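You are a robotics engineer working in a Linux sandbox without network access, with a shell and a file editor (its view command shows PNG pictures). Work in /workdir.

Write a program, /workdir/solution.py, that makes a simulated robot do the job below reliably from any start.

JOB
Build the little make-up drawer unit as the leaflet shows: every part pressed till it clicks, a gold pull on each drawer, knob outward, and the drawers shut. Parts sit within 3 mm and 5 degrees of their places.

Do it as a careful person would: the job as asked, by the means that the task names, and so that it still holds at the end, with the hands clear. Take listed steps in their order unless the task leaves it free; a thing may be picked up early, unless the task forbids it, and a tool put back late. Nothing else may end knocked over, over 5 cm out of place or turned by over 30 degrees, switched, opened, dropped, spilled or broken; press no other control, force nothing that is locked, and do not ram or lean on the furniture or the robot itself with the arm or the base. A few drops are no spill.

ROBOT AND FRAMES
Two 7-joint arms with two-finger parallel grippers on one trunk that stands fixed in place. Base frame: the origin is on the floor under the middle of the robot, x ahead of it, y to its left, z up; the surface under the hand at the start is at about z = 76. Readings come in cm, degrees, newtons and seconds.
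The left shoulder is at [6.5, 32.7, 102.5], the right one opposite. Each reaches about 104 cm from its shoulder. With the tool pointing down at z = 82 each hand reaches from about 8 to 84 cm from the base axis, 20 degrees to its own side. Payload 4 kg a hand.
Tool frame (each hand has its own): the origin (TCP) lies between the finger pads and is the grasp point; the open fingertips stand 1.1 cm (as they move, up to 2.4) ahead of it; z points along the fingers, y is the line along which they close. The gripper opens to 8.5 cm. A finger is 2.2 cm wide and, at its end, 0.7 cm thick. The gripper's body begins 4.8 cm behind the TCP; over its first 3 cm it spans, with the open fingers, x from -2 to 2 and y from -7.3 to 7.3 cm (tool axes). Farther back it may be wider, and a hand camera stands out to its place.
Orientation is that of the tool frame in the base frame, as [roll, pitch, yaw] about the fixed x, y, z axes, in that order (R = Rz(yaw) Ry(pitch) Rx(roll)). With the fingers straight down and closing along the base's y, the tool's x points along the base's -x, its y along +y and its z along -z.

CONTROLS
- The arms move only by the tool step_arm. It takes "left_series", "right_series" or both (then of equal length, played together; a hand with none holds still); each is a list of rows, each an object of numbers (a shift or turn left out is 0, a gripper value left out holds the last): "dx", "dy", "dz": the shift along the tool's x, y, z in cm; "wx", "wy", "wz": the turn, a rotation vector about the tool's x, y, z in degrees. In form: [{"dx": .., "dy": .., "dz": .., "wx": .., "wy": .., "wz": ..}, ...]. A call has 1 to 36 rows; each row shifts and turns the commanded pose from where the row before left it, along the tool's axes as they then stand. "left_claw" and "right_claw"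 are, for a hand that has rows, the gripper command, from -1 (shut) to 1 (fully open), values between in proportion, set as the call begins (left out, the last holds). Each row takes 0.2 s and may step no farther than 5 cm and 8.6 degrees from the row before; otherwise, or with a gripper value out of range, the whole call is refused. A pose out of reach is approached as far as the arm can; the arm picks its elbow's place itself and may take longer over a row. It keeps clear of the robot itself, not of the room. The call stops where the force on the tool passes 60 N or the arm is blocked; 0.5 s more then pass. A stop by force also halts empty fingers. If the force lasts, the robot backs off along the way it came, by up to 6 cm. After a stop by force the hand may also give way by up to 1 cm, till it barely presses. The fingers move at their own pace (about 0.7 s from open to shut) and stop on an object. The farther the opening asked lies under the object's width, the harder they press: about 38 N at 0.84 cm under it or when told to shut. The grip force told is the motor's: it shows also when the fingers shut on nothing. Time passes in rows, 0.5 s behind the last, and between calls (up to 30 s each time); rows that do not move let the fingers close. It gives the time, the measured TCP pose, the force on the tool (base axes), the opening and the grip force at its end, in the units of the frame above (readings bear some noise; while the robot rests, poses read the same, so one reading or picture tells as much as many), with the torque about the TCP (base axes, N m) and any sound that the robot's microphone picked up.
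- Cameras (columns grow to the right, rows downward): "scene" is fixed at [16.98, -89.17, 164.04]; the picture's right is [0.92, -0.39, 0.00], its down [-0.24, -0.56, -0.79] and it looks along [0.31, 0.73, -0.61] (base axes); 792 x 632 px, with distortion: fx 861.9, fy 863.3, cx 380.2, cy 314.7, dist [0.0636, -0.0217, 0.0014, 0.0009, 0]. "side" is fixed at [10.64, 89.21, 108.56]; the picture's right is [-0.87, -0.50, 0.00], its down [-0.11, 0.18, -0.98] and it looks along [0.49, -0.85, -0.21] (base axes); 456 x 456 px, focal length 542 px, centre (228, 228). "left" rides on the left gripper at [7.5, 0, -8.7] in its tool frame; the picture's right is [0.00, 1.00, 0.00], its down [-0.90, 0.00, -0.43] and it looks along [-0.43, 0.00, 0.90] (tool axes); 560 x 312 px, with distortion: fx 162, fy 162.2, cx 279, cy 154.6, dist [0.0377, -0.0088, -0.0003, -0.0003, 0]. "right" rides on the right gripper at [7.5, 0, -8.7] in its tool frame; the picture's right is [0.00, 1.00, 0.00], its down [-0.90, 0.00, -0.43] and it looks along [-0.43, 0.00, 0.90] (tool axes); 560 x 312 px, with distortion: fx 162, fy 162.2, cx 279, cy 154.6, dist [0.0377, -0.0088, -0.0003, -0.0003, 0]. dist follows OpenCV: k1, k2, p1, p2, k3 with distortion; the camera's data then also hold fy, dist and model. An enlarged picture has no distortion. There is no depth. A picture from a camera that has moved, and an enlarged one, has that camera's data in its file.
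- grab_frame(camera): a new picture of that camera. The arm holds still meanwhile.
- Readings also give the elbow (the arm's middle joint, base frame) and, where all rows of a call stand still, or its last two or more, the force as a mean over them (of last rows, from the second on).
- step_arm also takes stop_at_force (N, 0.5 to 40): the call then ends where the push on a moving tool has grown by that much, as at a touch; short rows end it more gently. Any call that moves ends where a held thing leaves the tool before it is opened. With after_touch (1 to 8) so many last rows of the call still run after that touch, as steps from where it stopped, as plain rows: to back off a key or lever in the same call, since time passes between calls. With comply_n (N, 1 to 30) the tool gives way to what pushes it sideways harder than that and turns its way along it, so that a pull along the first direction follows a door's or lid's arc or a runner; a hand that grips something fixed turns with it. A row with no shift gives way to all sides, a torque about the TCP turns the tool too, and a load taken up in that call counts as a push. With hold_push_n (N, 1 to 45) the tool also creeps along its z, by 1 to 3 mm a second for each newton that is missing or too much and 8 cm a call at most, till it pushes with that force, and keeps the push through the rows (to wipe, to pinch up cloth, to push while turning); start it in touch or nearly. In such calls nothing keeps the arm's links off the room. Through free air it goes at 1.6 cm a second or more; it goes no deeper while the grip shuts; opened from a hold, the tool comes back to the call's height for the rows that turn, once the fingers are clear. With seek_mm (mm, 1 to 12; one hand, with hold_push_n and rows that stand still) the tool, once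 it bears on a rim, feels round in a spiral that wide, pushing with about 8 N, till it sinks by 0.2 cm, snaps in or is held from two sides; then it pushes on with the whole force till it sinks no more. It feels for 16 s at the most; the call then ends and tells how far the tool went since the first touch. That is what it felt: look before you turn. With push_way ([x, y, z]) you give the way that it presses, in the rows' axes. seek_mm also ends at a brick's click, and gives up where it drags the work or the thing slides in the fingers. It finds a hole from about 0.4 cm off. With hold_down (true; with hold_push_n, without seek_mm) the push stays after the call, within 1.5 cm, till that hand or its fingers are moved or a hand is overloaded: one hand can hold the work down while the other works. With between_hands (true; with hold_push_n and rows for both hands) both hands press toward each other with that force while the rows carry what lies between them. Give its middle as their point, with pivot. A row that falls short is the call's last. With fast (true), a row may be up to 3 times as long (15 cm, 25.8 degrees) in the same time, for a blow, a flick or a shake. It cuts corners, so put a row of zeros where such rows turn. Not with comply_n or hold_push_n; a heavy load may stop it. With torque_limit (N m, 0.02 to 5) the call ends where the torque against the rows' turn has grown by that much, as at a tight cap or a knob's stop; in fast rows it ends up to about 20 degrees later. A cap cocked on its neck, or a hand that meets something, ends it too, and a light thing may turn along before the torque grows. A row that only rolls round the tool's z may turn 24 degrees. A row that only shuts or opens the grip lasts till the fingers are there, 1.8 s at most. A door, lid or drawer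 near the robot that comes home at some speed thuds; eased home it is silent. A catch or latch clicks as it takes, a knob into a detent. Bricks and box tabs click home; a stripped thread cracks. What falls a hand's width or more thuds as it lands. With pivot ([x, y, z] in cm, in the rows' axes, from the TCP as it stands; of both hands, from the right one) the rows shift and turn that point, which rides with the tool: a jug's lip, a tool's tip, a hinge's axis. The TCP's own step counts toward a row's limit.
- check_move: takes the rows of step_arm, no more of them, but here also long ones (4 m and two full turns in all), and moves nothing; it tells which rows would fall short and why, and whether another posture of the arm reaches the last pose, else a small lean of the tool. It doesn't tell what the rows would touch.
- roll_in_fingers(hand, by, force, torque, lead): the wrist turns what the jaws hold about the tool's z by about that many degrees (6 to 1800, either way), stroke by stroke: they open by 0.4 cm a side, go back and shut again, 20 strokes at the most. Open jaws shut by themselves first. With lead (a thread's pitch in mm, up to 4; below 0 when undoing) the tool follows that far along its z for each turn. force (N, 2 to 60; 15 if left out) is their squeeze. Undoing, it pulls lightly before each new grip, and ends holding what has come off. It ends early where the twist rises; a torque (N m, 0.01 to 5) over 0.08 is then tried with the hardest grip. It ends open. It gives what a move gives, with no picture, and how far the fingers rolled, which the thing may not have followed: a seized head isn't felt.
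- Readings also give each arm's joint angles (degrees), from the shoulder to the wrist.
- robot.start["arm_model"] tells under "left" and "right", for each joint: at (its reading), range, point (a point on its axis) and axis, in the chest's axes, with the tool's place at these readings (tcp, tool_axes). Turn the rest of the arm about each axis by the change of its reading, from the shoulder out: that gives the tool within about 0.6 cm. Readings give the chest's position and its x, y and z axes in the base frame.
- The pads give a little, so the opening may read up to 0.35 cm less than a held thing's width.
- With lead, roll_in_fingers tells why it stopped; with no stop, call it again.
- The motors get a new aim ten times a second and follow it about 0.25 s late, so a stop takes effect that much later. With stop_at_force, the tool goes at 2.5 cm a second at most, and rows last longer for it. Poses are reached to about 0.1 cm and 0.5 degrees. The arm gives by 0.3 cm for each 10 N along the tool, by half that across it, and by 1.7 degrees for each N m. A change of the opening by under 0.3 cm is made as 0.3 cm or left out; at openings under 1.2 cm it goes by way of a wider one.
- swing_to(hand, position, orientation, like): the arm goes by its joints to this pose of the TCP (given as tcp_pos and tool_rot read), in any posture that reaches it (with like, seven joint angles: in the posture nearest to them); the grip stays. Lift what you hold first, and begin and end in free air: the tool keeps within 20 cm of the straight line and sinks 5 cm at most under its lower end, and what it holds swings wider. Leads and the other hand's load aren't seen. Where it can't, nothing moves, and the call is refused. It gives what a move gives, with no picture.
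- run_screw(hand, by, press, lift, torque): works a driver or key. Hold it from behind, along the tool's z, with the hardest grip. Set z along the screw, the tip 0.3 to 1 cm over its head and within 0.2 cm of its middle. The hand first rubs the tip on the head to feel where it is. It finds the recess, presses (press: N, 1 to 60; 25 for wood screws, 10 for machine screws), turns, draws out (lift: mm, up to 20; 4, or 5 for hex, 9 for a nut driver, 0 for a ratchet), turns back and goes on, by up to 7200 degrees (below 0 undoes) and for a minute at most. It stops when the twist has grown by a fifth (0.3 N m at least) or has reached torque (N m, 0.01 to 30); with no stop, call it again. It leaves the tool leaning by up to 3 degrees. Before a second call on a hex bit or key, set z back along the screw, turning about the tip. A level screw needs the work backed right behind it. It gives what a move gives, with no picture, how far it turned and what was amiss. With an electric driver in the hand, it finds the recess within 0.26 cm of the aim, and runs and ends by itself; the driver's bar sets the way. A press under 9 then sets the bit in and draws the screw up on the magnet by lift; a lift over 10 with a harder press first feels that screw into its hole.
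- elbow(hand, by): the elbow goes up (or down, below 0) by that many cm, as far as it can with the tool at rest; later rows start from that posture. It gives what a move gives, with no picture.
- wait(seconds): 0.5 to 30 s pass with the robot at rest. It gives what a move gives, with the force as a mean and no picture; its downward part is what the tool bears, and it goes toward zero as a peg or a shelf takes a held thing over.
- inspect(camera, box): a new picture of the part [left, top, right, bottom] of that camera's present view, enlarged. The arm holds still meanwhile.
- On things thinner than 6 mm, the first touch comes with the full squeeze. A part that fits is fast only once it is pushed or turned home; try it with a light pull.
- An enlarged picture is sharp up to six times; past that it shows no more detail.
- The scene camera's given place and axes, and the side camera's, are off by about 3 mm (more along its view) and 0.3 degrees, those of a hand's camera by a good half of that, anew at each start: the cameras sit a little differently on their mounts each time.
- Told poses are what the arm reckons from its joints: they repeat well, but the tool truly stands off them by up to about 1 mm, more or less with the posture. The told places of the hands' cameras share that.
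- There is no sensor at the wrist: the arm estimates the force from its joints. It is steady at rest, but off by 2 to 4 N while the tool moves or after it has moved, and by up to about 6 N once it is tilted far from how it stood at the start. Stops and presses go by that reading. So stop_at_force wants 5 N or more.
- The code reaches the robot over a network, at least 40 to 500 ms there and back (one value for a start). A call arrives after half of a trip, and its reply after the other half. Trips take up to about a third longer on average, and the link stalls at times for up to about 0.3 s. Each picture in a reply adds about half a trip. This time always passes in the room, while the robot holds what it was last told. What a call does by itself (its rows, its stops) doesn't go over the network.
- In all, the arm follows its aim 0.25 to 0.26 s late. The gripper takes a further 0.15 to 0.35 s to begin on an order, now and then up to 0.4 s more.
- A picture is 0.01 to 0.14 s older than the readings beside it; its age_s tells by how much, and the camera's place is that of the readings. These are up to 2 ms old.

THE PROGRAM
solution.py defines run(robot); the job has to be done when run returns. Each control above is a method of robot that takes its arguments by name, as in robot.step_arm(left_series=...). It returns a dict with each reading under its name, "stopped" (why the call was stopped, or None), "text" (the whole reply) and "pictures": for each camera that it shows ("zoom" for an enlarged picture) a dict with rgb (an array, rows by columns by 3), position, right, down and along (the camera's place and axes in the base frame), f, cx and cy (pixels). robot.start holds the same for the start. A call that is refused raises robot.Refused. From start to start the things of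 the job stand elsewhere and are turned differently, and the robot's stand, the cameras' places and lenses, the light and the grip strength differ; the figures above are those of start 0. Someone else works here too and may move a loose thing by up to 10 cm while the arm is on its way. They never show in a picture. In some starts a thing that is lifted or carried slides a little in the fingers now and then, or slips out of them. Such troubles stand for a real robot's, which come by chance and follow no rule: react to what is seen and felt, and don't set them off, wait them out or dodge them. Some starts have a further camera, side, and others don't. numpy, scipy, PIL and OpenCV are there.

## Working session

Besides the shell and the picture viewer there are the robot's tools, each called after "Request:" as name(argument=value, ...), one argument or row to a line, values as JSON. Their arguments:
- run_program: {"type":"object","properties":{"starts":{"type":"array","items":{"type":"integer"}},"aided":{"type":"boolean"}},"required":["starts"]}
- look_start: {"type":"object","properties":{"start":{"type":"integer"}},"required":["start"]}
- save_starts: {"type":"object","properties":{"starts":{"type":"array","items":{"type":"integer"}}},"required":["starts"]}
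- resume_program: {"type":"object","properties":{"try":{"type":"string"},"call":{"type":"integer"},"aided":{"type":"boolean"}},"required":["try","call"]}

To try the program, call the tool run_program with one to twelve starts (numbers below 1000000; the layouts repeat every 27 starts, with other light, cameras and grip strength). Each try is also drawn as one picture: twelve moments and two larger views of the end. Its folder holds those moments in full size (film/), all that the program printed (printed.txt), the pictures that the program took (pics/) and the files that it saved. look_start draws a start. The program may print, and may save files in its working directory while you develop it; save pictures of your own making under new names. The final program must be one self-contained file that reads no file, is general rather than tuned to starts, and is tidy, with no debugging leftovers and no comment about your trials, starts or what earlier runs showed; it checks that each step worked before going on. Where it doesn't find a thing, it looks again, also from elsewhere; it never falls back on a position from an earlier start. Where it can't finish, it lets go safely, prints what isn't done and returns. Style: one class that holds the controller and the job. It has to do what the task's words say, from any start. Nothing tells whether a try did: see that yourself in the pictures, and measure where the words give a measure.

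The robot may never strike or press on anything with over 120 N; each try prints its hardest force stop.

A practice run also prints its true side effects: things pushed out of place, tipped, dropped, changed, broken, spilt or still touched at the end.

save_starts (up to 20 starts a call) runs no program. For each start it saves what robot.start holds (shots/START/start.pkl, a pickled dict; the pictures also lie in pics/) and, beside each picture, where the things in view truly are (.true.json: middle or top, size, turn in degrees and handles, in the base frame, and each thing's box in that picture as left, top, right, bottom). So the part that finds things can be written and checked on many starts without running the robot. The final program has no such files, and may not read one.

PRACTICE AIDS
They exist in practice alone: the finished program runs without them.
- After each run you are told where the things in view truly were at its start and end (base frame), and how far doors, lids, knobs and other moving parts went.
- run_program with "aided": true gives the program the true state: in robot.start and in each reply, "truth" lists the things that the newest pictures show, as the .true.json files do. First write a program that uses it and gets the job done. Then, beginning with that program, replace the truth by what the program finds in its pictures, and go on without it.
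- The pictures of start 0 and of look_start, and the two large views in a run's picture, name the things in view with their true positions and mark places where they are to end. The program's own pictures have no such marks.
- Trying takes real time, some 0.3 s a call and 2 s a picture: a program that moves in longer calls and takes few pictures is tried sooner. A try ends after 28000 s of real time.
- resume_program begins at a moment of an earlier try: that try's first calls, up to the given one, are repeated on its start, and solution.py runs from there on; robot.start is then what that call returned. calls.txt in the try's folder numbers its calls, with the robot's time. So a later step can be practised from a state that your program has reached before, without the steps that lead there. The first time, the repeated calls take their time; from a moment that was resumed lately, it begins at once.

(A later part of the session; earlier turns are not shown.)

```bash
cd /workdir && ls && ls dev && wc -l src/* solution.py && ls runs | tail -20
```

```text
__pycache__
dev
pics
runs
shots
solution.py
src
start0
view
back2.py
base.py
cmp.py
drop.py
drop2.py
drops.sh
e1.py
e2.py
e3.py
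e4.py
e5.py
e6.py
e7.py
e8.py
e9.py
ed.py
fall.py
final.py
final_v1.py
final_v2.py
lay.py
m1.py
mk.sh
mock.py
mock_all.sh
own.py
paint_test.py
probe.py
pulls1.py
pulls2.py
raw.py
rec.py
shapefit.py
show.py
src_old1
src_old2
src_old3
src_old4
sum.sh
t1.py
t2.py
t3.py
t4.py
t5.py
t6.py
t7.py
tools.py
top.py
tr.py
trace.py
wrist.py
   362 src/a_geom.py
   145 src/b_vision.py
   171 src/c_find.py
  1085 src/d_ctrl.py
  1748 solution.py
  3511 total
028_start110
029_start120
029_start121
029_start122
029_start123
029_start124
029_start125
029_start126
029_start127
029_start128
029_start129
029_start130
029_start131
030_start120
030_start124
030_start125
031_start120
032_start124
033_start125
034_start123
```

```bash
cd /workdir && sed -n 1,520p src/d_ctrl.py
```

```text
# ---------------------------------------------------------------- the job

SIDE_SEATS = [shift(-0.6, 5.75, 0.6), shift(-0.6, -5.75, 0.6)]
BACK_SEAT = shift(4.55, 0, 0.6)
DRAWER_SEATS = [shift(-0.4, 0, z) for z in (1.6, 5.1, 8.6)]
PULL_SEAT = shift(-5.175, 0, 2.2)
TRAY_SEAT = shift(0, 0, 11.9)
DIVIDER_SEAT = shift(0, 0, 1.3)

# How deep a part goes into its seat, the corner that goes in first, and the way that it is then drawn along.
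JOINTS = {'side': Record(force=42, depth=1.0, corner=np.array([-4.5, 0, 0]), way=np.array([-1, 0, 0])),
          'back': Record(force=42, depth=1.0, corner=np.array([0, 6.0, 0]), way=np.array([0, 1, 0])),
          'tray': Record(force=6, depth=0.9, corner=np.array([-5.1, 0, 0]), way=np.array([1, 0, 0])),
          'divider': Record(force=35, depth=1.9, corner=np.array([5.15, 0, 0]), way=np.array([1, 0, 0])),
          'pull': Record(force=21, depth=1.6, way=np.zeros(3))}
SYMMETRIES = {'side': [HALF_TURN], 'back': [HALF_TURN], 'divider': [HALF_TURN]}

# How far a carried part keeps from other things, and the lanes along the board in which it may go round them.
MARGINS = {'pull': 1.0, 'drawer': 1.5, 'tray': 3.0, 'side': 2.2, 'back': 2.2, 'divider': 2.2}
LANES = (0.5, -3.0, -7.0, -8.5)

# The back panel is brought in sideways behind the side panels, leaning forward so as to stay within reach.
BEHIND = shift(0.9, 0, 12.2) @ turn(y=-10) @ shift(z=-8.2)

# The spaces that a drawer needs in front of the plinth, the back panel behind it, and a hand before a drawer's knob.
APRON = shift(-12.5)
APRON_SPACE = np.reshape([-21.5, -5.7, -6.5, 6.5, -1, 12], (1, 3, 2))
BACK_SPACE = np.reshape([4.6, 7.6, -21, 6.5, 2, 18], (1, 3, 2))
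KNOB_SPACE = np.reshape([-9.8, -4.7, -3.4, 3.4, 0.5, 12], (1, 3, 2))

# The kit's board: how high it lies, and where its racks and the leaflet stand on it.
BOARD_HEIGHT = 76.9
RACKED = {'side 1': shift(6.2, -30.4), 'side 2': shift(6.2, -35.9), 'back': shift(7.8, -19.5),
          'divider': shift(-6.2, -33.5)}
FIXTURES = {'board': np.eye(4), 'table': shift(z=-0.9), 'leaflet': shift(13.15, 0, -0.9) @ turn(y=28)}

DRAWERS = ['drawer 1', 'drawer 2', 'drawer 3']
PARTS = ['plinth', *RACKED, *DRAWERS, 'tray', 'pull 1', 'pull 2', 'pull 3']
MOVABLE = ('drawer', 'tray', 'pull')
SCATTERED = ('plinth', *MOVABLE)
KINDS = (*SCATTERED, 'side', 'back', 'divider')

# How a pull can be set down, the most useful way first.
PULL_STANCES = [np.eye(4), *(shift(z=0.275) @ turn(y=angle) for angle in (90, -90)),
                *(shift(z=0.4) @ turn(x=angle) for angle in (90, -90)), OVER]

STIFFNESS = 14.0
LOOKING = turn(y=-15) @ HALF_TURN @ DOWN
MEETING = shift(48, 0, 106)
READY_JOINTS = [-5, 15, -25, 95, 5, 70, -30]


class DrawerUnitBuilder:
    """Moves the two arms, keeps track of where the parts are, and builds the unit.

    One hand works at a time while the other waits beside the unit and lends its camera. A RuntimeError is a setback:
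    the parts are looked for anew and the step is tried again.
    """

    def __init__(self, robot):
        self.robot = robot
        self.setbacks = RuntimeError, KeyError, robot.Refused
        self.readings = dict(robot.start)
        self.lenses = {hand: robot.start['pictures'][hand] for hand in SIDES}
        self.aims = {hand: self.tool(hand) for hand in SIDES}
        self.parks = {hand: shift(38, 44 * side, 110) @ HALF_TURN @ DOWN for hand, side in SIDES.items()}
        self.mounts = {hand: np.zeros(3) for hand in SIDES}
        self.poses = {}
        self.former = {}
        self.fitted = {}
        self.awkward = []
        self.hand = self.load = self.grip = self.subject = self.origin = self.chosen = None
        self.width = 0.0
        self.clicked = False

    # ------------------------------------------------------------ what is where

    def family(self, name):
        """A part and all that is fitted to it."""
        return [name] + [m for child, (base, _) in self.fitted.items() if base == name for m in self.family(child)]

    def root(self, name):
        return self.root(self.fitted[name][0]) if name in self.fitted else name

    def loose(self, *kinds):
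        return [name for name in self.poses if kind_of(name) in kinds and name not in self.fitted]

    def put(self, name, pose):
        self.poses[name] = pose
        for child, (base, seat) in self.fitted.items():
            if base == name:
                self.put(child, pose @ seat)

    def attach(self, name, base, seat):
        self.fitted[name] = base, seat
        self.put(base, self.poses[base])

    def forget(self, name):
        for member in self.family(name):
            self.poses.pop(member, None)

    def doubt(self, name):
        """Has a part looked for anew."""
        self.former[name] = self.poses[name]
        self.forget(name)

    def bodies(self, name, pose):
        """The boxes and poses of a part's family, were the part at pose."""
        change = pose @ inverse(self.poses[name])
        return [(shape_of(member).boxes, change @ self.poses[member]) for member in self.family(name)]

    def things(self, without=()):
        return [(shape_of(name).boxes, pose) for name, pose in self.poses.items() if name not in without]

    def outline(self, name):
        return np.vstack([carry(self.poses[member], shape_of(member).corners) for member in self.family(name)])

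    # ------------------------------------------------------------ moving

    def call(self, control, **arguments):
        reply = getattr(self.robot, control)(**arguments)
        self.readings.update(reply)
        self.clicked |= any(line.startswith('heard') and 'snap' in line for line in reply['text'].splitlines())
        if self.load:
            self.put(self.load, self.tool() @ self.grip)
        return reply

    def tool(self, hand=None):
        hand = hand or self.hand
        pose = shift(*self.readings[hand + '_tcp_pos'])
        pose[:3, :3] = Rotation.from_euler('xyz', self.readings[hand + '_tool_rot'], degrees=True).as_matrix()
        return pose

    def force(self):
        return np.array(self.readings[self.hand + '_ft_force'])

    def joints(self):
        return np.array(self.readings[self.hand + '_joint angles'])

    def opening(self, hand=None):
        return self.readings[(hand or self.hand) + '_width']

    def path(self, goals, pace=4.0):
        """Poses in short steps through the goals, turning the way round that the wrist allows."""
        poses = [self.aims[self.hand]]
        wound = -SIDES[self.hand] * self.joints()[[4, 6]].sum()
        for goal in goals:
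            start = poses[-1]
            (lean0, heading0), (lean1, heading1) = lean_and_heading(start), lean_and_heading(goal)
            swing = wrap(heading1 - heading0)
            distance, angle = gap_between(start, goal)
            if angle > 20 or distance > 20:
                swing += 360 * np.round((winding(self.hand, goal) - wound - swing) / 360)
                wound = winding(self.hand, goal)
            count = max(1, distance / pace, (abs(swing) + np.linalg.norm(lean1 - lean0)) / min(8.4, 4 * pace))
            for t in np.linspace(0, 1, int(np.ceil(count)) + 1)[1:]:
                poses.append(within_reach(self.hand, shift(*(place_of(start) * (1 - t) + place_of(goal) * t))
                                          @ turn(*(lean0 * (1 - t) + lean1 * t)) @ turn(z=heading0 + swing * t) @ DOWN))
        return poses

    def move(self, *goals, pace=4.0, opening=None, rest=1, **options):
        """Moves the hand through the goals and lets it settle for rest rows. Tells why it stopped short, if it did."""
        hand = self.hand
        poses = self.path(goals, pace)
        poses += poses[-1:] * rest
        if opening is not None:
            options[hand + '_claw'] = float(np.clip(2 * opening / FULL_OPENING - 1, -1, 1))
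        for first in range(0, len(poses) - 1, 36):
            part = poses[first:first + 37]
            reply = self.call('step_arm', **{hand + '_series': rows_through(part)}, **options)
            short = reply['stopped'] or ('out of reach' in reply['text'] and 'out of reach')
            self.aims[hand] = self.tool() if short else part[-1]
            if self.load and (self.opening() < 0.5 * self.width or 'left the tool' in (short or '')):
                self.subject, self.load = self.load, None
                raise RuntimeError(f'the {kind_of(self.subject)} slipped out of the fingers')
            if short:
                return short
        return None

    def go(self, *goals, **options):
        """A move that has to arrive."""
        short = self.move(*goals, **{'rest': 2, **options})
        if short:
            self.balk(f'was stopped on its way ({short})')

    def balk(self, trouble):
        """Gives up a move, and marks the grasp that led to it as one to be avoided."""
        self.awkward += [(self.hand, self.chosen)] * (self.chosen is not None)
        raise RuntimeError(f'the {self.hand} hand {trouble}')

    def nudge(self, way, **options):
        return self.move(shift(*way) @ self.aims[self.hand], **{'pace': 0.4, **options})

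    def resync(self):
        """In free air: takes up any large gap between the pose thought to be commanded and the measured one."""
        distance, angle = gap_between(self.aims[self.hand], self.tool())
        if distance > 0.2 or angle > 1:
            goal, self.aims[self.hand] = self.aims[self.hand], self.tool()
            self.move(goal, pace=1.5, rest=2)

    def creep(self, poses):
        """Brings the held part to each pose in turn, making up for what friction left of the step before."""
        lead, twist = np.zeros(3), np.zeros(3)
        for pose in poses:
            goal = pose @ inverse(self.grip)
            self.move(shift(*place_of(goal) + lead) @ turn(*twist) @ shift(*-place_of(goal)) @ goal, pace=0.5)
            lead += 0.8 * (place_of(goal) - place_of(self.tool()))
            twist += 0.7 * rotvec_of(goal @ inverse(self.tool()))
            self.note('creep', inverse(self.tool() @ self.grip) @ pose)

    def follow(self, start, *poses, pace=0.2):
        """Moves the held part on from start, where creeping has left it, with the same allowance for friction."""
        hold = inverse(start) @ self.aims[self.hand]
        self.move(*(pose @ hold for pose in poses), pace=pace)
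        self.note('follow', inverse(poses[-1]) @ self.poses[self.load], self.force())

    def free_ways(self, goal, opening):
        """Ways up, across and down to a pose that keep clear of everything, the lowest first."""
        start, load, other = self.aims[self.hand], self.load, OTHER_HAND[self.hand]
        boxes = hand_boxes(max(self.opening(), opening or 0))
        things = self.things(without=self.family(load) if load else ())
        things.append((hand_boxes(self.opening(other)), self.tool(other)))

        def is_clear(tool):
            return ((not load or room(self.bodies(load, tool @ self.grip), things) > MARGINS[kind_of(load)])
                    and room([(boxes, tool)], things) > (1.0 if load else 1.5) and posture(self.hand, tool)[0] > 28)

        def in_lane(tool, lane):
            board = self.poses['board']
            return shift(*(lane - (inverse(board) @ tool @ self.grip)[0, 3]) * board[:3, 0]) @ tool

        for height in np.arange(min(start[2, 3], goal[2, 3]), 125, 1.0):
            first, last = (shift(z=max(0, height - end[2, 3])) @ end for end in (start, goal))
            if not (is_clear(first) and is_clear(last)):
                continue
            rise = len(self.path([first], 2.0))
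            for way in [[], *([in_lane(first, lane), in_lane(last, lane)] for lane in LANES if load)]:
                poses = self.path([first, *way, last], 2.0)[rise:]
                if all(map(is_clear, poses[3::4] + poses)):
                    yield first, *way, last, goal
                    break

    def can_follow(self, goals):
        poses = self.path(goals)
        rows = rows_through([poses[round(i)] for i in np.linspace(0, len(poses) - 1, min(len(poses), 37))])
        return 'fall short' not in self.robot.check_move(**{self.hand + '_series': rows})['text']

    def travel(self, goal, opening=None):
        """Goes to a pose, no higher than it takes to clear everything and to keep the joints off their ends."""
        way = next(filter(self.can_follow, itertools.islice(self.free_ways(goal, opening), 0, 13, 6)), None)
        if not way:
            self.balk('finds no free way')
        self.go(*way, pace=2.0 if self.load else 4.0, opening=opening)

    def is_flipped(self):
        """Whether the wrist has passed through straight and is bent the wrong way."""
        return self.joints()[5] < -60

    def park(self):
        """Takes the hand to its place beside the unit, and unwinds the arm if it has wound itself up."""
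        park = self.parks[self.hand]
        with suppress(RuntimeError):
            self.travel(park, 0)
        if np.abs(self.joints() - READY_JOINTS).max() > 60 or max(gap_between(self.tool(), park)) > 3:
            self.unwind()

    def unwind(self):
        """Lifts the hand and swings it to its parking pose, in the posture that leaves the joints the most play."""
        park = self.parks[self.hand]
        if self.tool()[2, 3] < park[2, 3] - 4:
            self.nudge([0, 0, (park - self.tool())[2, 3]], pace=2.0)
        if self.tool()[2, 3] < BOARD_HEIGHT + 10:
            raise RuntimeError(f'the {self.hand} hand cannot be lifted clear')
        angles = Rotation.from_matrix(park[:3, :3]).as_euler('xyz', degrees=True)
        self.call('swing_to', hand=self.hand, position=place_of(park).tolist(), orientation=angles.tolist(),
                  like=READY_JOINTS)
        self.aims[self.hand] = park

    def use(self, hand):
        if self.hand not in (None, hand):
            self.park()
        self.hand = hand

    # ------------------------------------------------------------ looking

    def look(self, points, margin=1.0, hand=None):
        """An enlarged picture from a hand's camera that shows the points with a margin round them."""
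        hand = hand or self.hand
        tool, lens = self.tool(hand), self.lenses[hand]
        local = (carry(inverse(tool), points) - CAMERA_MOUNT) @ CAMERA_AXES.T
        depth = np.maximum(local[:, 2:], 1.0)
        flat = np.vstack([(local[:, :2] - margin) / depth, (local[:, :2] + margin) / depth]).clip(-2, 2)
        size = np.array(lens['rgb'].shape[1::-1], float)
        pixels = np.clip(lens['f'] * flat + (lens['cx'], lens['cy']), 0, size)
        half = size / 2 * np.clip(np.max(np.ptp(pixels, axis=0) / size), 1 / 6, 1)
        middle = np.clip((pixels.min(0) + pixels.max(0)) / 2, half, size - half)
        reply = self.call('inspect', camera=hand, box=[float(v) for v in (*(middle - half), *(middle + half))])
        picture = reply['pictures']['zoom']
        view = view_of(picture, tool[:3, :3] @ self.mounts[hand])
        mount = np.eye(4)
        mount[:3, :3] = view.axes.T @ CAMERA_AXES
        view.tool = shift(*picture['position']) @ mount @ shift(*-CAMERA_MOUNT)
        other = OTHER_HAND[hand]
        view.blockers = [(hand_boxes(self.opening(hand) + 0.1)[:7] + (-0.05, 0.05), view.tool),
                         (hand_boxes(self.opening(other)) + (-0.1, 0.1), self.tool(other))]
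        return view

    def look_at(self, name, margin=1.0, hand=None):
        return self.look(self.outline(name), margin, hand)

    def calibrate(self, station):
        """Finds how the camera sits on its mount, from where it sees the open fingers before changing backgrounds."""
        outline, views = pad_outline(), []
        for heading in (30, -25, 12):
            self.go(station @ turn(z=heading), opening=FULL_OPENING)
            view = self.look(carry(self.tool(), outline.points), 0.6)
            view.blockers = []
            views.append(moved(view, inverse(view.tool)))
        pose, share = fit(views, outline, np.eye(4), (0.2, 0.2, 0.2, 0, 0, 0))
        self.note('cal', self.hand, -place_of(pose), share)
        if share > 0.7:
            self.mounts[self.hand] = -place_of(pose)

    def model(self, name):
        """The shape of a part with all that is fitted to it, and the things that may hide it."""
        members, frame = self.family(name), inverse(self.poses[name])
        return (joined([shape_of(m) for m in members], [frame @ self.poses[m] for m in members]),
                self.things(without=(*members, *FIXTURES)))

    def measure(self, name, views, spread, pivot=None, tries=2000):
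        """Fits a part to the views, starting from where it is thought to be."""
        (shape, others), pose = self.model(name), self.poses[name]
        found, share = fit(views, shape, pose, spread, pivot, others, tries)
        frame = pose if pivot is None else pivot
        if tries >= 2000: self.note('measure', name, len(views), inverse(frame) @ found @ inverse(pose) @ frame, share)
        return found, share

    def accept(self, name, pose, share):
        """Takes over a part's measured pose if the pictures bear it out."""
        if share < 0.42:
            self.subject = name
            raise RuntimeError(f'the {kind_of(name)} is not where it was')
        self.put(name, pose)
        if name == self.load:
            self.grip = inverse(self.tool()) @ pose

    def correct(self, name, views, spread):
        self.accept(name, *self.measure(name, views, spread, shift(*place_of(self.poses[name]))))

    def measure_load(self, views, doubt):
        """Measures the held part, which may have slid or swivelled between the pads."""
        name, pads = self.load, self.tool() @ shift(z=1.4)
        pose, share = self.measure(name, views, (0.2 * doubt, 0.04, 0.2 * doubt, 0.5, 1.2 * doubt, 0.4), pads)
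        for angle in range(-36, 37, 9) if share < 0.55 else ():
            self.put(name, pads @ turn(y=angle) @ inverse(pads) @ self.tool() @ self.grip)
            other_pose, other_share = self.measure(name, views, (0.7, 0.04, 0.7, 0.5, 3, 0.4), pads, 1500)
            if other_share > max(share + 0.03, 0.5):
                pose, share = other_pose, other_share
        self.put(name, self.tool() @ self.grip)
        return pose, share

    def sight(self, base, doubt=1.0, covered=False):
        """Measures the held part and its base with both hands' cameras; a covered base keeps its last measure."""
        name, watcher = self.load, OTHER_HAND[self.hand]
        margin = 0.6 + doubt / 2
        views = [self.look_at(name, margin)]
        if not covered:
            self.correct(base, [self.look_at(base, margin), *views], (0.2 * doubt, 0.2 * doubt, 0.08, 0.3, 0.3, doubt))
        seen, share = self.measure(base, [self.look_at(base, margin, watcher)], (0.25, 0.25, 0.25, 0.25, 0.25, 0.25))
        if share > 0.5:
            views.append(moved(self.look_at(name, margin, watcher), self.poses[base] @ inverse(seen)))
        self.accept(name, *self.measure_load(views, doubt))

    # ------------------------------------------------------------ finding the parts

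    def ready_arms(self):
        for self.hand in SIDES:
            self.unwind()
        for hand, side in SIDES.items():
            self.use(hand)
            self.calibrate(shift(50, 24 * side, 108) @ LOOKING)

    def overview(self, middle, depth, variant):
        """Pictures from above of the strip that runs left and right of middle; each variant from other places."""
        views = []
        for hand in sorted(SIDES, key=lambda h: h != self.hand):
            self.use(hand)
            for y in SIDES[hand] * np.array([10, 31]) + (0, 7, -7)[variant]:
                self.travel(middle @ shift(-9 - 2 * variant, y, 31) @ LOOKING)
                views.append(self.look(carry(middle, [(-depth / 2, y, 0), (depth / 2, y, 0)]), 0))
        return views

    def find_fixtures(self, variant):
        """Finds the board, and with it the racks, the panels in them and the leaflet."""
        views = self.overview(shift(60, 0, BOARD_HEIGHT), 48, variant)
        board, share = fit(views, SHAPES['board'], find_board(views, BOARD_HEIGHT), (0.4, 0.4, 0.1, 0, 0, 0.5))
        self.note('board', board, share)
        if share < 0.3:
            return
        self.poses.update({name: board @ place for name, place in {**FIXTURES, **RACKED}.items()})
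        self.poses.update({'rack ' + name: self.poses[name] @ turn(z=90 * (name == 'back')) for name in RACKED})
        self.parks = {hand: board @ shift(-24, 38 * side, 29) @ turn(x=-20 * side) @ turn(z=70 * side - 180) @ DOWN
                      for hand, side in SIDES.items()}

    def close_views(self, spot, radius, variant):
        """Two pictures of a spot from nearby."""
        x, y, z = spot
        self.use('left' if y > self.poses['board'][1, 3] - 8 else 'right')
        views = []
        for ahead, aside in np.outer((-1, 1), ((3, 6), (-3, 6), (5, 2))[variant]):
            self.travel(shift(np.clip(x, 45, 75) - 9 + ahead, y + aside, max(BOARD_HEIGHT + 22, z + 16)) @ LOOKING)
            views.append(self.look([spot], radius))
        return views

    def is_vacant(self, kind, pose):
        """Whether the known parts leave room for a part at pose. Only a pull may lie inside another part."""
        things = [(shape_of(n).boxes if kind == 'pull' else shape_of(n).bounds[None], p) for n, p in self.poses.items()
                  if n not in FIXTURES and (kind == 'pull' or kind_of(n) != 'pull')]
        return room([(SHAPES[kind].bounds[None], pose)], things) > -0.9

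    def is_covered(self, name, pose):
        """Whether a loose part lies over a part at pose."""
        above = [(shape_of(n).boxes, self.poses[n]) for n in self.loose(*PAINTED) if n != 'plinth'
                 and middle_of(n, self.poses[n])[2] > pose[2, 3] + 0.5]
        return room([(shape_of(name).bounds[None], shift(z=1.5) @ pose)], above) < -0.2

    def best_fit(self, names, views, starts, spread):
        """Which of the named parts explains the most edges in the views, and how: merit, share, name and pose."""
        def trial(name, start, tries):
            self.put(name, start)
            shape, others = self.model(name)
            self.forget(name)
            pose, share = fit(views, shape, start, spread, shift(*middle_of(name, start)), others, tries)
            return (share - 0.45) * sum(len(seen_edges(v, shape, pose, others)[0]) for v in views), share, name, pose

        unlike = {len(self.family(name)): name for name in names}.values()
        rough = sorted((trial(name, start, 500) for name in unlike for start in starts), key=first_of)
        return max((trial(name, pose, 1500) for *_, name, pose in rough[-6:]), key=first_of)

    def examine(self, names, spot, variant):
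        """Looks closely whether one of the named parts lies at a spot, and how. If so, its pose is kept."""
        kind, board = kind_of(names[0]), self.poses['board']
        views = self.close_views(middle_of(kind, spot), 3.2 if kind == 'pull' else 8.5, variant)

        def search(pose):
            if kind == 'pull':
                seats = [self.poses[n] @ PULL_SEAT for n in self.loose('drawer') if len(self.family(n)) == 1]
                starts = resting_poses(pose, board) + [seat @ shift(z=height) @ turn(y=angle) for seat in seats
                                                       if np.linalg.norm((seat - pose)[:2, 3]) < 3
                                                       for height in (0.4, 0.9, 1.4) for angle in (0, -20, 20)]
                return self.best_fit(names, views, starts, (0.3, 0.3, 0.2, 4, 4, 6))
            starts = [pose @ turn(z=yaw) for yaw in range(0, 360, 90)] if kind in SCATTERED else [
                shift(z=z) @ pose for z in (0, -0.5, 0.5)]
            return self.best_fit(names, views, starts, (0.3, 0.3, 0.25, 4, 4, 2))

        _, share, name, pose = found = search(spot)
        if share < 0.8:
            _, share, name, pose = max(found, search(pose), key=first_of)
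        self.note('examined', name, spot, pose, share)
        sunken = carry(pose, SHAPES[kind].corners)[:, 2].min() < self.poses['table'][2, 3] - 1.5
        if share < 0.53 or sunken or kind == 'pull' and not self.is_vacant(kind, pose):
            return
        if kind == 'pull':
            pose = self.likelier_way_up(names, pose)
        elif kind == 'drawer' and len(self.family(name)) == 1:
            front, back = (notch_contrast(views, p) for p in (pose, pose @ HALF_TURN))
            self.note('notch', front, back)
            if abs(front - back) < (0.8, 0.5, 0)[variant]:
                return
            pose = pose if front > back else pose @ HALF_TURN
        self.put(name, pose)

    def likelier_way_up(self, names, pose):
        """A pull looks the same upside down. Its top is taken to be where it was, or else up or off the board."""
        top = 0.3 * (unit(way_out(pose, self.poses['board'])) + (0, 0, 1))
        known = [name for name in names if name in self.former]
        if known:
            top += self.former.pop(min(known, key=lambda n: gap_between(self.former[n], pose)[0]))[:3, 2]
        return pose if pose[:3, 2] @ top > 0 else pose @ OVER

    def missing(self, *kinds):
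        return [name for name in PARTS if kind_of(name) in kinds and name not in {*self.poses, *self.fitted}]

    def check_parts(self, views, spots):
        """Doubts the loose parts that do not lie where they were."""
        for name in self.loose(*KINDS):
            kind, pose = kind_of(name), self.poses[name]
            if kind == 'plinth' and len(self.family(name)) > 1:
                seen, share = self.measure(name, views, (0.5, 0.5, 0.05, 0.1, 0.1, 2))
                unmoved = share > 0.42
                self.put(name, seen)
            elif name in RACKED:
                seen, share = self.measure(name, views, (0.2, 0.2, 0.1, 2, 2, 1), tries=500)
                unmoved = share > 0.45 and gap_between(seen, pose)[1] < 3
            else:
                distance, angle = (1.6, 90) if kind == 'pull' else (1, 6)
                unmoved = any(np.linalg.norm((pose - spot)[:2, 3]) < distance
                              and abs(wrap(2 * (yaw_of(pose) - yaw_of(spot)))) / 2 <= angle for spot in spots[kind])
            if not unmoved:
                self.note('lost', name)
                self.doubt(name)

    def spots_after_fall(self, name, views):
        """Where a missing part may be: upright under where it was last seen, where its paint shows, or in its rack."""
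        if name in self.former:
            last_seen = place_of(self.former[name])
            if name == 'back':
                yield self.best_fit([name], views, leaning_poses(*last_seen[:2]), (0.5, 1, 0.4, 1, 4, 3))[3]
            if (spot := find_painted(views, kind_of(name), self.poses, last_seen)) is not None:
                yield spot
        if name in RACKED:
            yield self.poses['board'] @ RACKED[name]

    def find_parts(self, variant):
        """Checks that the loose parts lie where they were, and looks for those that do not."""
        board = self.poses['board']
        views = self.overview(board, 38, variant)
        spots = {kind: find_gold(views, board[2, 3]) if kind == 'pull' else find_rims(views, kind, board[2, 3])
                 for kind in SCATTERED if self.loose(kind) or self.missing(kind)}
```

```bash
cd /workdir && sed -n 520,800p src/d_ctrl.py
```

```text
                 for kind in SCATTERED if self.loose(kind) or self.missing(kind)}
        self.check_parts(views, spots)
        if 'plinth' in self.former:
            spots['plinth'].insert(0, self.former['plinth'])
        for kind in spots:
            near = (spot for spot in spots[kind] if (np.abs((spot - board)[:2, 3]) < (21, 51)).all())
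            free = (spot for spot in near if self.is_vacant(kind, spot))
            for spot in itertools.islice(free, len(self.missing(kind)) + 3):
                if self.missing(kind):
                    self.examine(self.missing(kind), spot, variant)
        for name in self.missing(*PAINTED):
            alike = self.missing(kind_of(name))
            for spot in self.spots_after_fall(name, views) if alike else ():
                self.examine(alike, spot, variant)
                if self.missing(kind_of(name)) != alike:
                    break
        for name in self.missing(*KINDS):
            if name in self.former and self.is_covered(name, self.former[name]):
                self.put(name, self.former[name])

    def survey(self):
        for variant in range(3):
            if 'board' not in self.poses:
                self.find_fixtures(variant)
            if 'board' in self.poses:
                self.find_parts(variant)
            if not self.missing(*KINDS):
                return
        raise RuntimeError(f'a {kind_of(self.missing(*KINDS)[0])} is not to be found')

    # ------------------------------------------------------------ grasping

    def choose_grasp(self, name, targets, grasps=None):
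        """The best way to take a part from where it is to one of the targets, or None."""
        pose = self.poses[name]
        ends = list(itertools.product(targets, (np.eye(4), *SYMMETRIES.get(kind_of(name), ()))))
        top = max(p[2, 3] for p in (pose, *targets)) + 4.5

        def effort_at(hand, part, grasp):
            return sum(effort(hand, shift(z=z - part[2, 3]) @ part @ grasp.pose) for z in (part[2, 3], top)) / 2

        options = []
        for grasp, hand in itertools.product(grasps or GRASPS[kind_of(name)], [self.hand] if self.load else SIDES):
            cost = grasp.cost + effort_at(hand, pose, grasp) + 0.5 * (hand != self.hand)
            cost += 4 * sum(h == hand and gap_between(tool, pose @ grasp.pose)[1] < 25 for h, tool in self.awkward)
            for rank, (target, symmetry) in enumerate(ends if cost < np.inf else ()):
                total = cost + effort_at(hand, target @ symmetry, grasp) + 0.02 * rank
                if total < np.inf:
                    options.append(Record(cost=total, hand=hand, grasp=grasp, target=target, symmetry=symmetry))
        idle = {hand: [(hand_boxes(0) + (-4, 4), self.parks[OTHER_HAND[hand]])] for hand in SIDES}
        everything, others = self.things(), self.things(without=self.family(name))
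        best, rooms = None, {}
        for option in sorted(options, key=lambda o: o.cost):
            if best and option.cost > best.cost:
                break
            grasp, key, end = option.grasp, (id(option.grasp), option.hand), option.target @ option.symmetry
            if key not in rooms:
                rooms[key] = [hand_room(pose @ grasp.pose, grasp.width, play, everything + idle[option.hand])
                              for play in (0.9, 0.55)]
            if max(rooms[key]) > 0.05:
                end_room = hand_room(end @ grasp.pose, grasp.width, 0.55,
                                     others + self.bodies(name, end) + idle[option.hand])
                option.play = 0.9 if rooms[key][0] > 0.19 else 0.55
                option.cost += 20 * (max(0, 0.2 - max(rooms[key])) + max(0, 0.2 - end_room)) + 2 * (0.9 - option.play)
                if end_room > 0.05 and (not best or option.cost < best.cost):
                    best = option
        return best

    def approach(self, name, plan):
        """Brings the hand near to its grasp and measures the part from there. Gives the pose of the grasp."""
        grasp, self.subject, self.width = plan.grasp, name, plan.grasp.width
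        self.note('PLAN', name, plan.hand, plan.cost, plan.play, grasp.pose)
        self.use(plan.hand)
        self.chosen = self.poses[name] @ grasp.pose
        near = self.chosen @ shift(z=-4.5), grasp.width and grasp.width + 2 * plan.play
        self.travel(*near)
        if self.is_flipped():
            self.park()
            self.travel(*near)
        self.correct(self.root(name), [self.look_at(self.root(name))], (0.3, 0.3, 0.1, 0.7, 0.7, 2))
        return self.poses[name] @ grasp.pose

    def take(self, name, plan):
        grasp = plan.grasp
        tool = self.approach(name, plan)
        self.go(tool @ shift(z=-3), tool @ shift(z=grasp.sink), pace=1.0, stop_at_force=12)
        slip = inverse(self.tool()) @ tool
        self.move(opening=0, rest=5)
        if not -0.2 < self.opening() - grasp.width < 0.3:
            raise RuntimeError(f'the fingers missed the {kind_of(name)}')
        self.grip = shift(slip[0, 3], 0, slip[2, 3]) @ turn(y=rotvec_of(slip)[1]) @ inverse(plan.symmetry @ grasp.pose)
        self.origin = self.poses[name] = self.poses[name] @ inverse(plan.symmetry)
        self.load = name

    def pick(self, name, plan):
        self.take(name, plan)
        self.go(shift(z=MARGINS[kind_of(name)] + 0.4) @ self.aims[self.hand], pace=1.0)

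    def let_go(self):
        self.load = None
        self.move(opening=self.width + 1.1, rest=4)
        self.move(self.aims[self.hand] @ shift(z=-4.5), pace=1.5, rest=2)
        self.resync()

    def set_down(self, target):
        name = self.load
        self.travel(shift(z=MARGINS[kind_of(name)] + 0.8) @ target @ inverse(self.grip))
        pose, share = self.measure_load([self.look_at(name)], doubt=2)
        if share > 0.5:
            self.accept(name, pose, share)
        goal = target @ inverse(self.grip)
        self.move(shift(z=1.5) @ goal, shift(z=0.4) @ goal, shift(z=-0.15) @ goal, pace=0.5, stop_at_force=10)
        self.let_go()
        self.put(name, target)

    def drag_to_edge(self, name):
        """Drags a flat-lying part till one end juts out over the board's front edge, where it can be pinched."""
        board, pose = self.poses['board'], self.poses[name]
        x, y, _ = middle_of(name, inverse(board) @ pose)
        heading = wrap(2 * np.degrees(np.arctan2(pose[1, 0], pose[0, 0]))) / 2
        target = board @ shift(-11.2, np.clip(y, -25, 25)) @ turn(z=-heading) @ shift(-x, -y) @ inverse(board) @ pose
        plan = self.choose_grasp(name, [target], DIVIDER_DRAGS)
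        if plan:
            tool = self.approach(name, plan)
            height = board[2, 3] + fingertip(self.width) - 0.1
            tool = shift(*tool[:2, 3], height) @ turn(z=lean_and_heading(tool)[1]) @ DOWN
            self.go(tool @ shift(z=-3), tool, pace=1.0)
            self.move(opening=self.width - 0.1, rest=5)
            self.go(target @ inverse(pose) @ tool, pace=1.0)
            self.let_go()
            self.put(name, target @ inverse(pose) @ self.poses[name])

    def grip_suits(self, target):
        """Whether the held panel can be pressed in at the target: that takes a grip near its upper edge's middle."""
        x, y, z = carry(inverse(self.grip), (0, 0, 1.4))
        return (np.hypot(x, y) < 3.2 and z > shape_of(self.load).bounds[2, 1] - 3
                and effort(self.hand, target @ inverse(self.grip)) < np.inf)

    def plan_meeting(self, target):
        """Where and how the other hand can take the held panel by its upper edge, best so as to reach the target."""
        taker, given = OTHER_HAND[self.hand], inverse(self.grip)
        middle = shift(*middle_of(self.load))
        options = []
        for grasp, flip in itertools.product(GRASPS[kind_of(self.load)], (np.eye(4), middle @ OVER @ inverse(middle))):
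            taken = flip @ grasp.pose
            gap = hand_room(taken, grasp.width, 0.9, [(hand_boxes(self.width + 1.1), given)])
            up, left = -unit(given[:3, 2] + taken[:3, 2]), SIDES[taker] * unit(given[:3, 2] - taken[:3, 2])
            facing = np.eye(4)
            facing[:3, :3] = np.cross(left, up), left, up
            for yaw, symmetry in itertools.product((0, -25, 25), (np.eye(4), HALF_TURN)) if gap > 0.25 else ():
                meeting = MEETING @ turn(z=yaw) @ facing @ inverse(middle)
                cost = (grasp.cost - min(gap, 1.5) + effort(self.hand, meeting @ given) + effort(taker, meeting @ taken)
                        + min(effort(taker, target @ symmetry @ grasp.pose), 50))
                options.append(Record(cost=cost, hand=taker, grasp=grasp, symmetry=symmetry, play=0.9, flip=flip,
                                      giver=meeting @ given))
        return min((option for option in options if option.cost < np.inf), key=lambda o: o.cost, default=None)

    def hand_over(self, target):
        """Passes the held panel to the other hand."""
        name, plan = self.load, self.plan_meeting(target)
        if not plan:
            raise RuntimeError(f'the {kind_of(name)} cannot be handed over')
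        self.grip = self.grip @ plan.flip
        self.travel(plan.giver)
        self.accept(name, *self.measure_load([self.look_at(name)], doubt=3))
        keeper = self.hand, self.width, self.grip
        self.hand, self.load = plan.hand, None
        try:
            self.travel(self.poses[name] @ plan.grasp.pose @ shift(z=-12))
            self.take(name, plan)
            self.origin = self.poses['board'] @ RACKED[name]
            keeper, (self.hand, self.width, _) = (self.hand, self.width, self.grip), keeper
        finally:
            self.let_go()
            self.park()
            (self.hand, self.width, self.grip), self.load = keeper, name

    # ------------------------------------------------------------ making room

    def is_bench(self, name, place):
        """Whether a drawer at this place can be worked on from its front, well away from the board's edges."""
        local = inverse(self.poses['board']) @ place
        x, y, _ = place_of(local @ PULL_SEAT)
        others = self.things(without=(*self.family(name), *self.loose('pull'), 'board', 'table'))
        return (tilt_of(local) < 2 and abs(yaw_of(local)) < 100 and x > -6.2 and abs(y) < 36
                and room([(KNOB_SPACE, place)], others) > 0)

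    def free_places(self, name, spaces):
        """Level places for a part, one in each zone of the board, the roomiest and nearest first.

        A pull is best kept from the front edge and to the left of the unit, where the drawers are."""
        shape, board, is_pull = shape_of(name), self.poses['board'], kind_of(name) == 'pull'
        things = [(shape_of(n).bounds[None], p) for n, p in self.poses.items()
                  if n not in (*self.family(name), 'board', 'table')] + list(spaces)
        zones = {}
        for x, y, yaw in itertools.product(np.arange(-10.5, 11, 1.5), np.arange(-37.5, 38, 1.5),
                                           [0] if is_pull else [0, 90, -90]):
            place = shift(x, y, -shape.bounds[2, 0]) @ turn(z=yaw)
            if (np.abs(carry(place, 0.85 * shape.corners)) < SHAPES['board'].bounds[:, 1] + (-0.5, -0.5, 99)).all():
                gap = room([(shape.bounds[None], board @ place)], things)
                if gap > 0.7:
                    cost = gap_between(board @ place, self.poses[name])[0] / 20 + abs(yaw) / 100 - min(gap, 3 + is_pull)
                    cost += is_pull * (0.4 * max(0, -4.5 - x) + 0.15 * max(0, 5 - y))
                    zones.setdefault((x // 6, y // (15 if is_pull else 4.5), yaw), []).append((cost, board @ place))
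        return [place for _, place in sorted((min(zone, key=first_of) for zone in zones.values()), key=first_of)]

    def benches(self, name, places):
        return [place for place in places if self.is_bench(name, place)][:12]

    def plan_for(self, name, targets, grasps=None, spaces=()):
        """A way to take a part to one of the targets. If there is none, the part or a neighbour is moved first."""
        near = sorted(set(self.loose(*MOVABLE)) - {name},
                      key=lambda n: room(self.bodies(n, self.poses[n]), self.bodies(name, self.poses[name])))
        movers = iter([name, name, *near[:1], name, *near[1:2], name, name])
        lifts = LIFTS.get(kind_of(name))
        while not (plan := self.choose_grasp(name, targets, grasps)
                   or lifts and self.choose_grasp(name, [self.poses[name]], lifts)):
            keep_clear = [*spaces, (shape_of(name).bounds[None] + (-3, 3), self.poses[name])]
            keep_clear += [(shape_of(name).bounds[None], target) for target in targets[:1]]
            if not any(n in self.loose(*MOVABLE) and self.put_aside(n, keep_clear) for n in movers):
                raise RuntimeError(f'the {kind_of(name)} cannot be taken')
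        return plan

    def put_aside(self, name, spaces):
        """Moves a part to a free place outside the spaces, if it can.

        A pull is righted as far as one grasp allows; its top must not point away from the robot for the next grasp."""
        places = self.free_places(name, spaces)
        choices = [self.benches(name, places)] * (kind_of(name) == 'drawer') + [places[:12]]
        if kind_of(name) == 'pull':
            places = [place @ turn(z=yaw) for place in places[:10] for yaw in range(0, 360, 45)]
            choices = [[place @ stance for place in places if (place @ stance)[0, 2] < 0.1]
                       for stance in PULL_STANCES if -135 < tilt_of(stance) - tilt_of(self.poses[name]) < 45]
        grasps = [Grasp(inverse(self.grip), self.width, 0.0)] if self.load else kind_of(name) == 'pull' and PULL_GRASPS
        plan = next(filter(None, (self.choose_grasp(name, targets, grasps) for targets in choices)), None)
        if plan:
            if not self.load:
                self.pick(name, plan)
            self.set_down(plan.target)
        return bool(plan)

    def clear(self, spaces, without=()):
        """Takes the loose parts out of the spaces."""
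        for _ in range(8):
            inside = [n for n in self.loose(*MOVABLE) if n not in without
                      and room(self.bodies(n, self.poses[n]), spaces) < 0]
            if not inside:
                return
            if not any(self.put_aside(name, spaces) for name in inside):
                name = inside[0]
                plan = self.plan_for(name, self.free_places(name, spaces)[:12], spaces=spaces)
                self.pick(name, plan)
                self.set_down(plan.target)
        raise RuntimeError('there is no room beside the plinth')

    def right_fallen(self):
        """Sets the drawers and the tray that lie aslant or on top of something on free places."""
        for name in sorted(self.loose('drawer', 'tray'), key=lambda n: -self.poses[n][2, 3]):
            if tilt_of(self.poses[name]) > 5 or self.poses[name][2, 3] > BOARD_HEIGHT + 0.6:
                self.put_aside(name, [(APRON_SPACE, self.poses['plinth'])])

    # ------------------------------------------------------------ fitting

    def height_over(self, pose):
        """How far the hand stands above where it would be with the held part at pose."""
        return self.tool()[2, 3] - (pose @ inverse(self.grip))[2, 3]

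    def hook_in(self, seat, joint):
        """Dips one corner of the held part into its slot, draws it to the slot's end and lets the rest down."""
        axis = np.cross((0, 0, 1), unit(joint.corner))
        across = np.cross((0, 0, 1), joint.way)
        full_tilt = np.degrees(0.325 / np.linalg.norm(joint.corner))

        def pose(height, along=-0.3, tilt=1.0, aside=0.0):
            return (seat @ shift(*joint.corner + along * joint.way + aside * across + (0, 0, joint.depth + height))
                    @ turn(*tilt * full_tilt * axis) @ shift(*-joint.corner))

        self.creep([pose(height) for height in (1.0, 0.7, 0.45, 0.25)])
        dipped = pose(-0.4)
        self.follow(pose(0.25), dipped)
        for aside in (0.15, 0.3):
```

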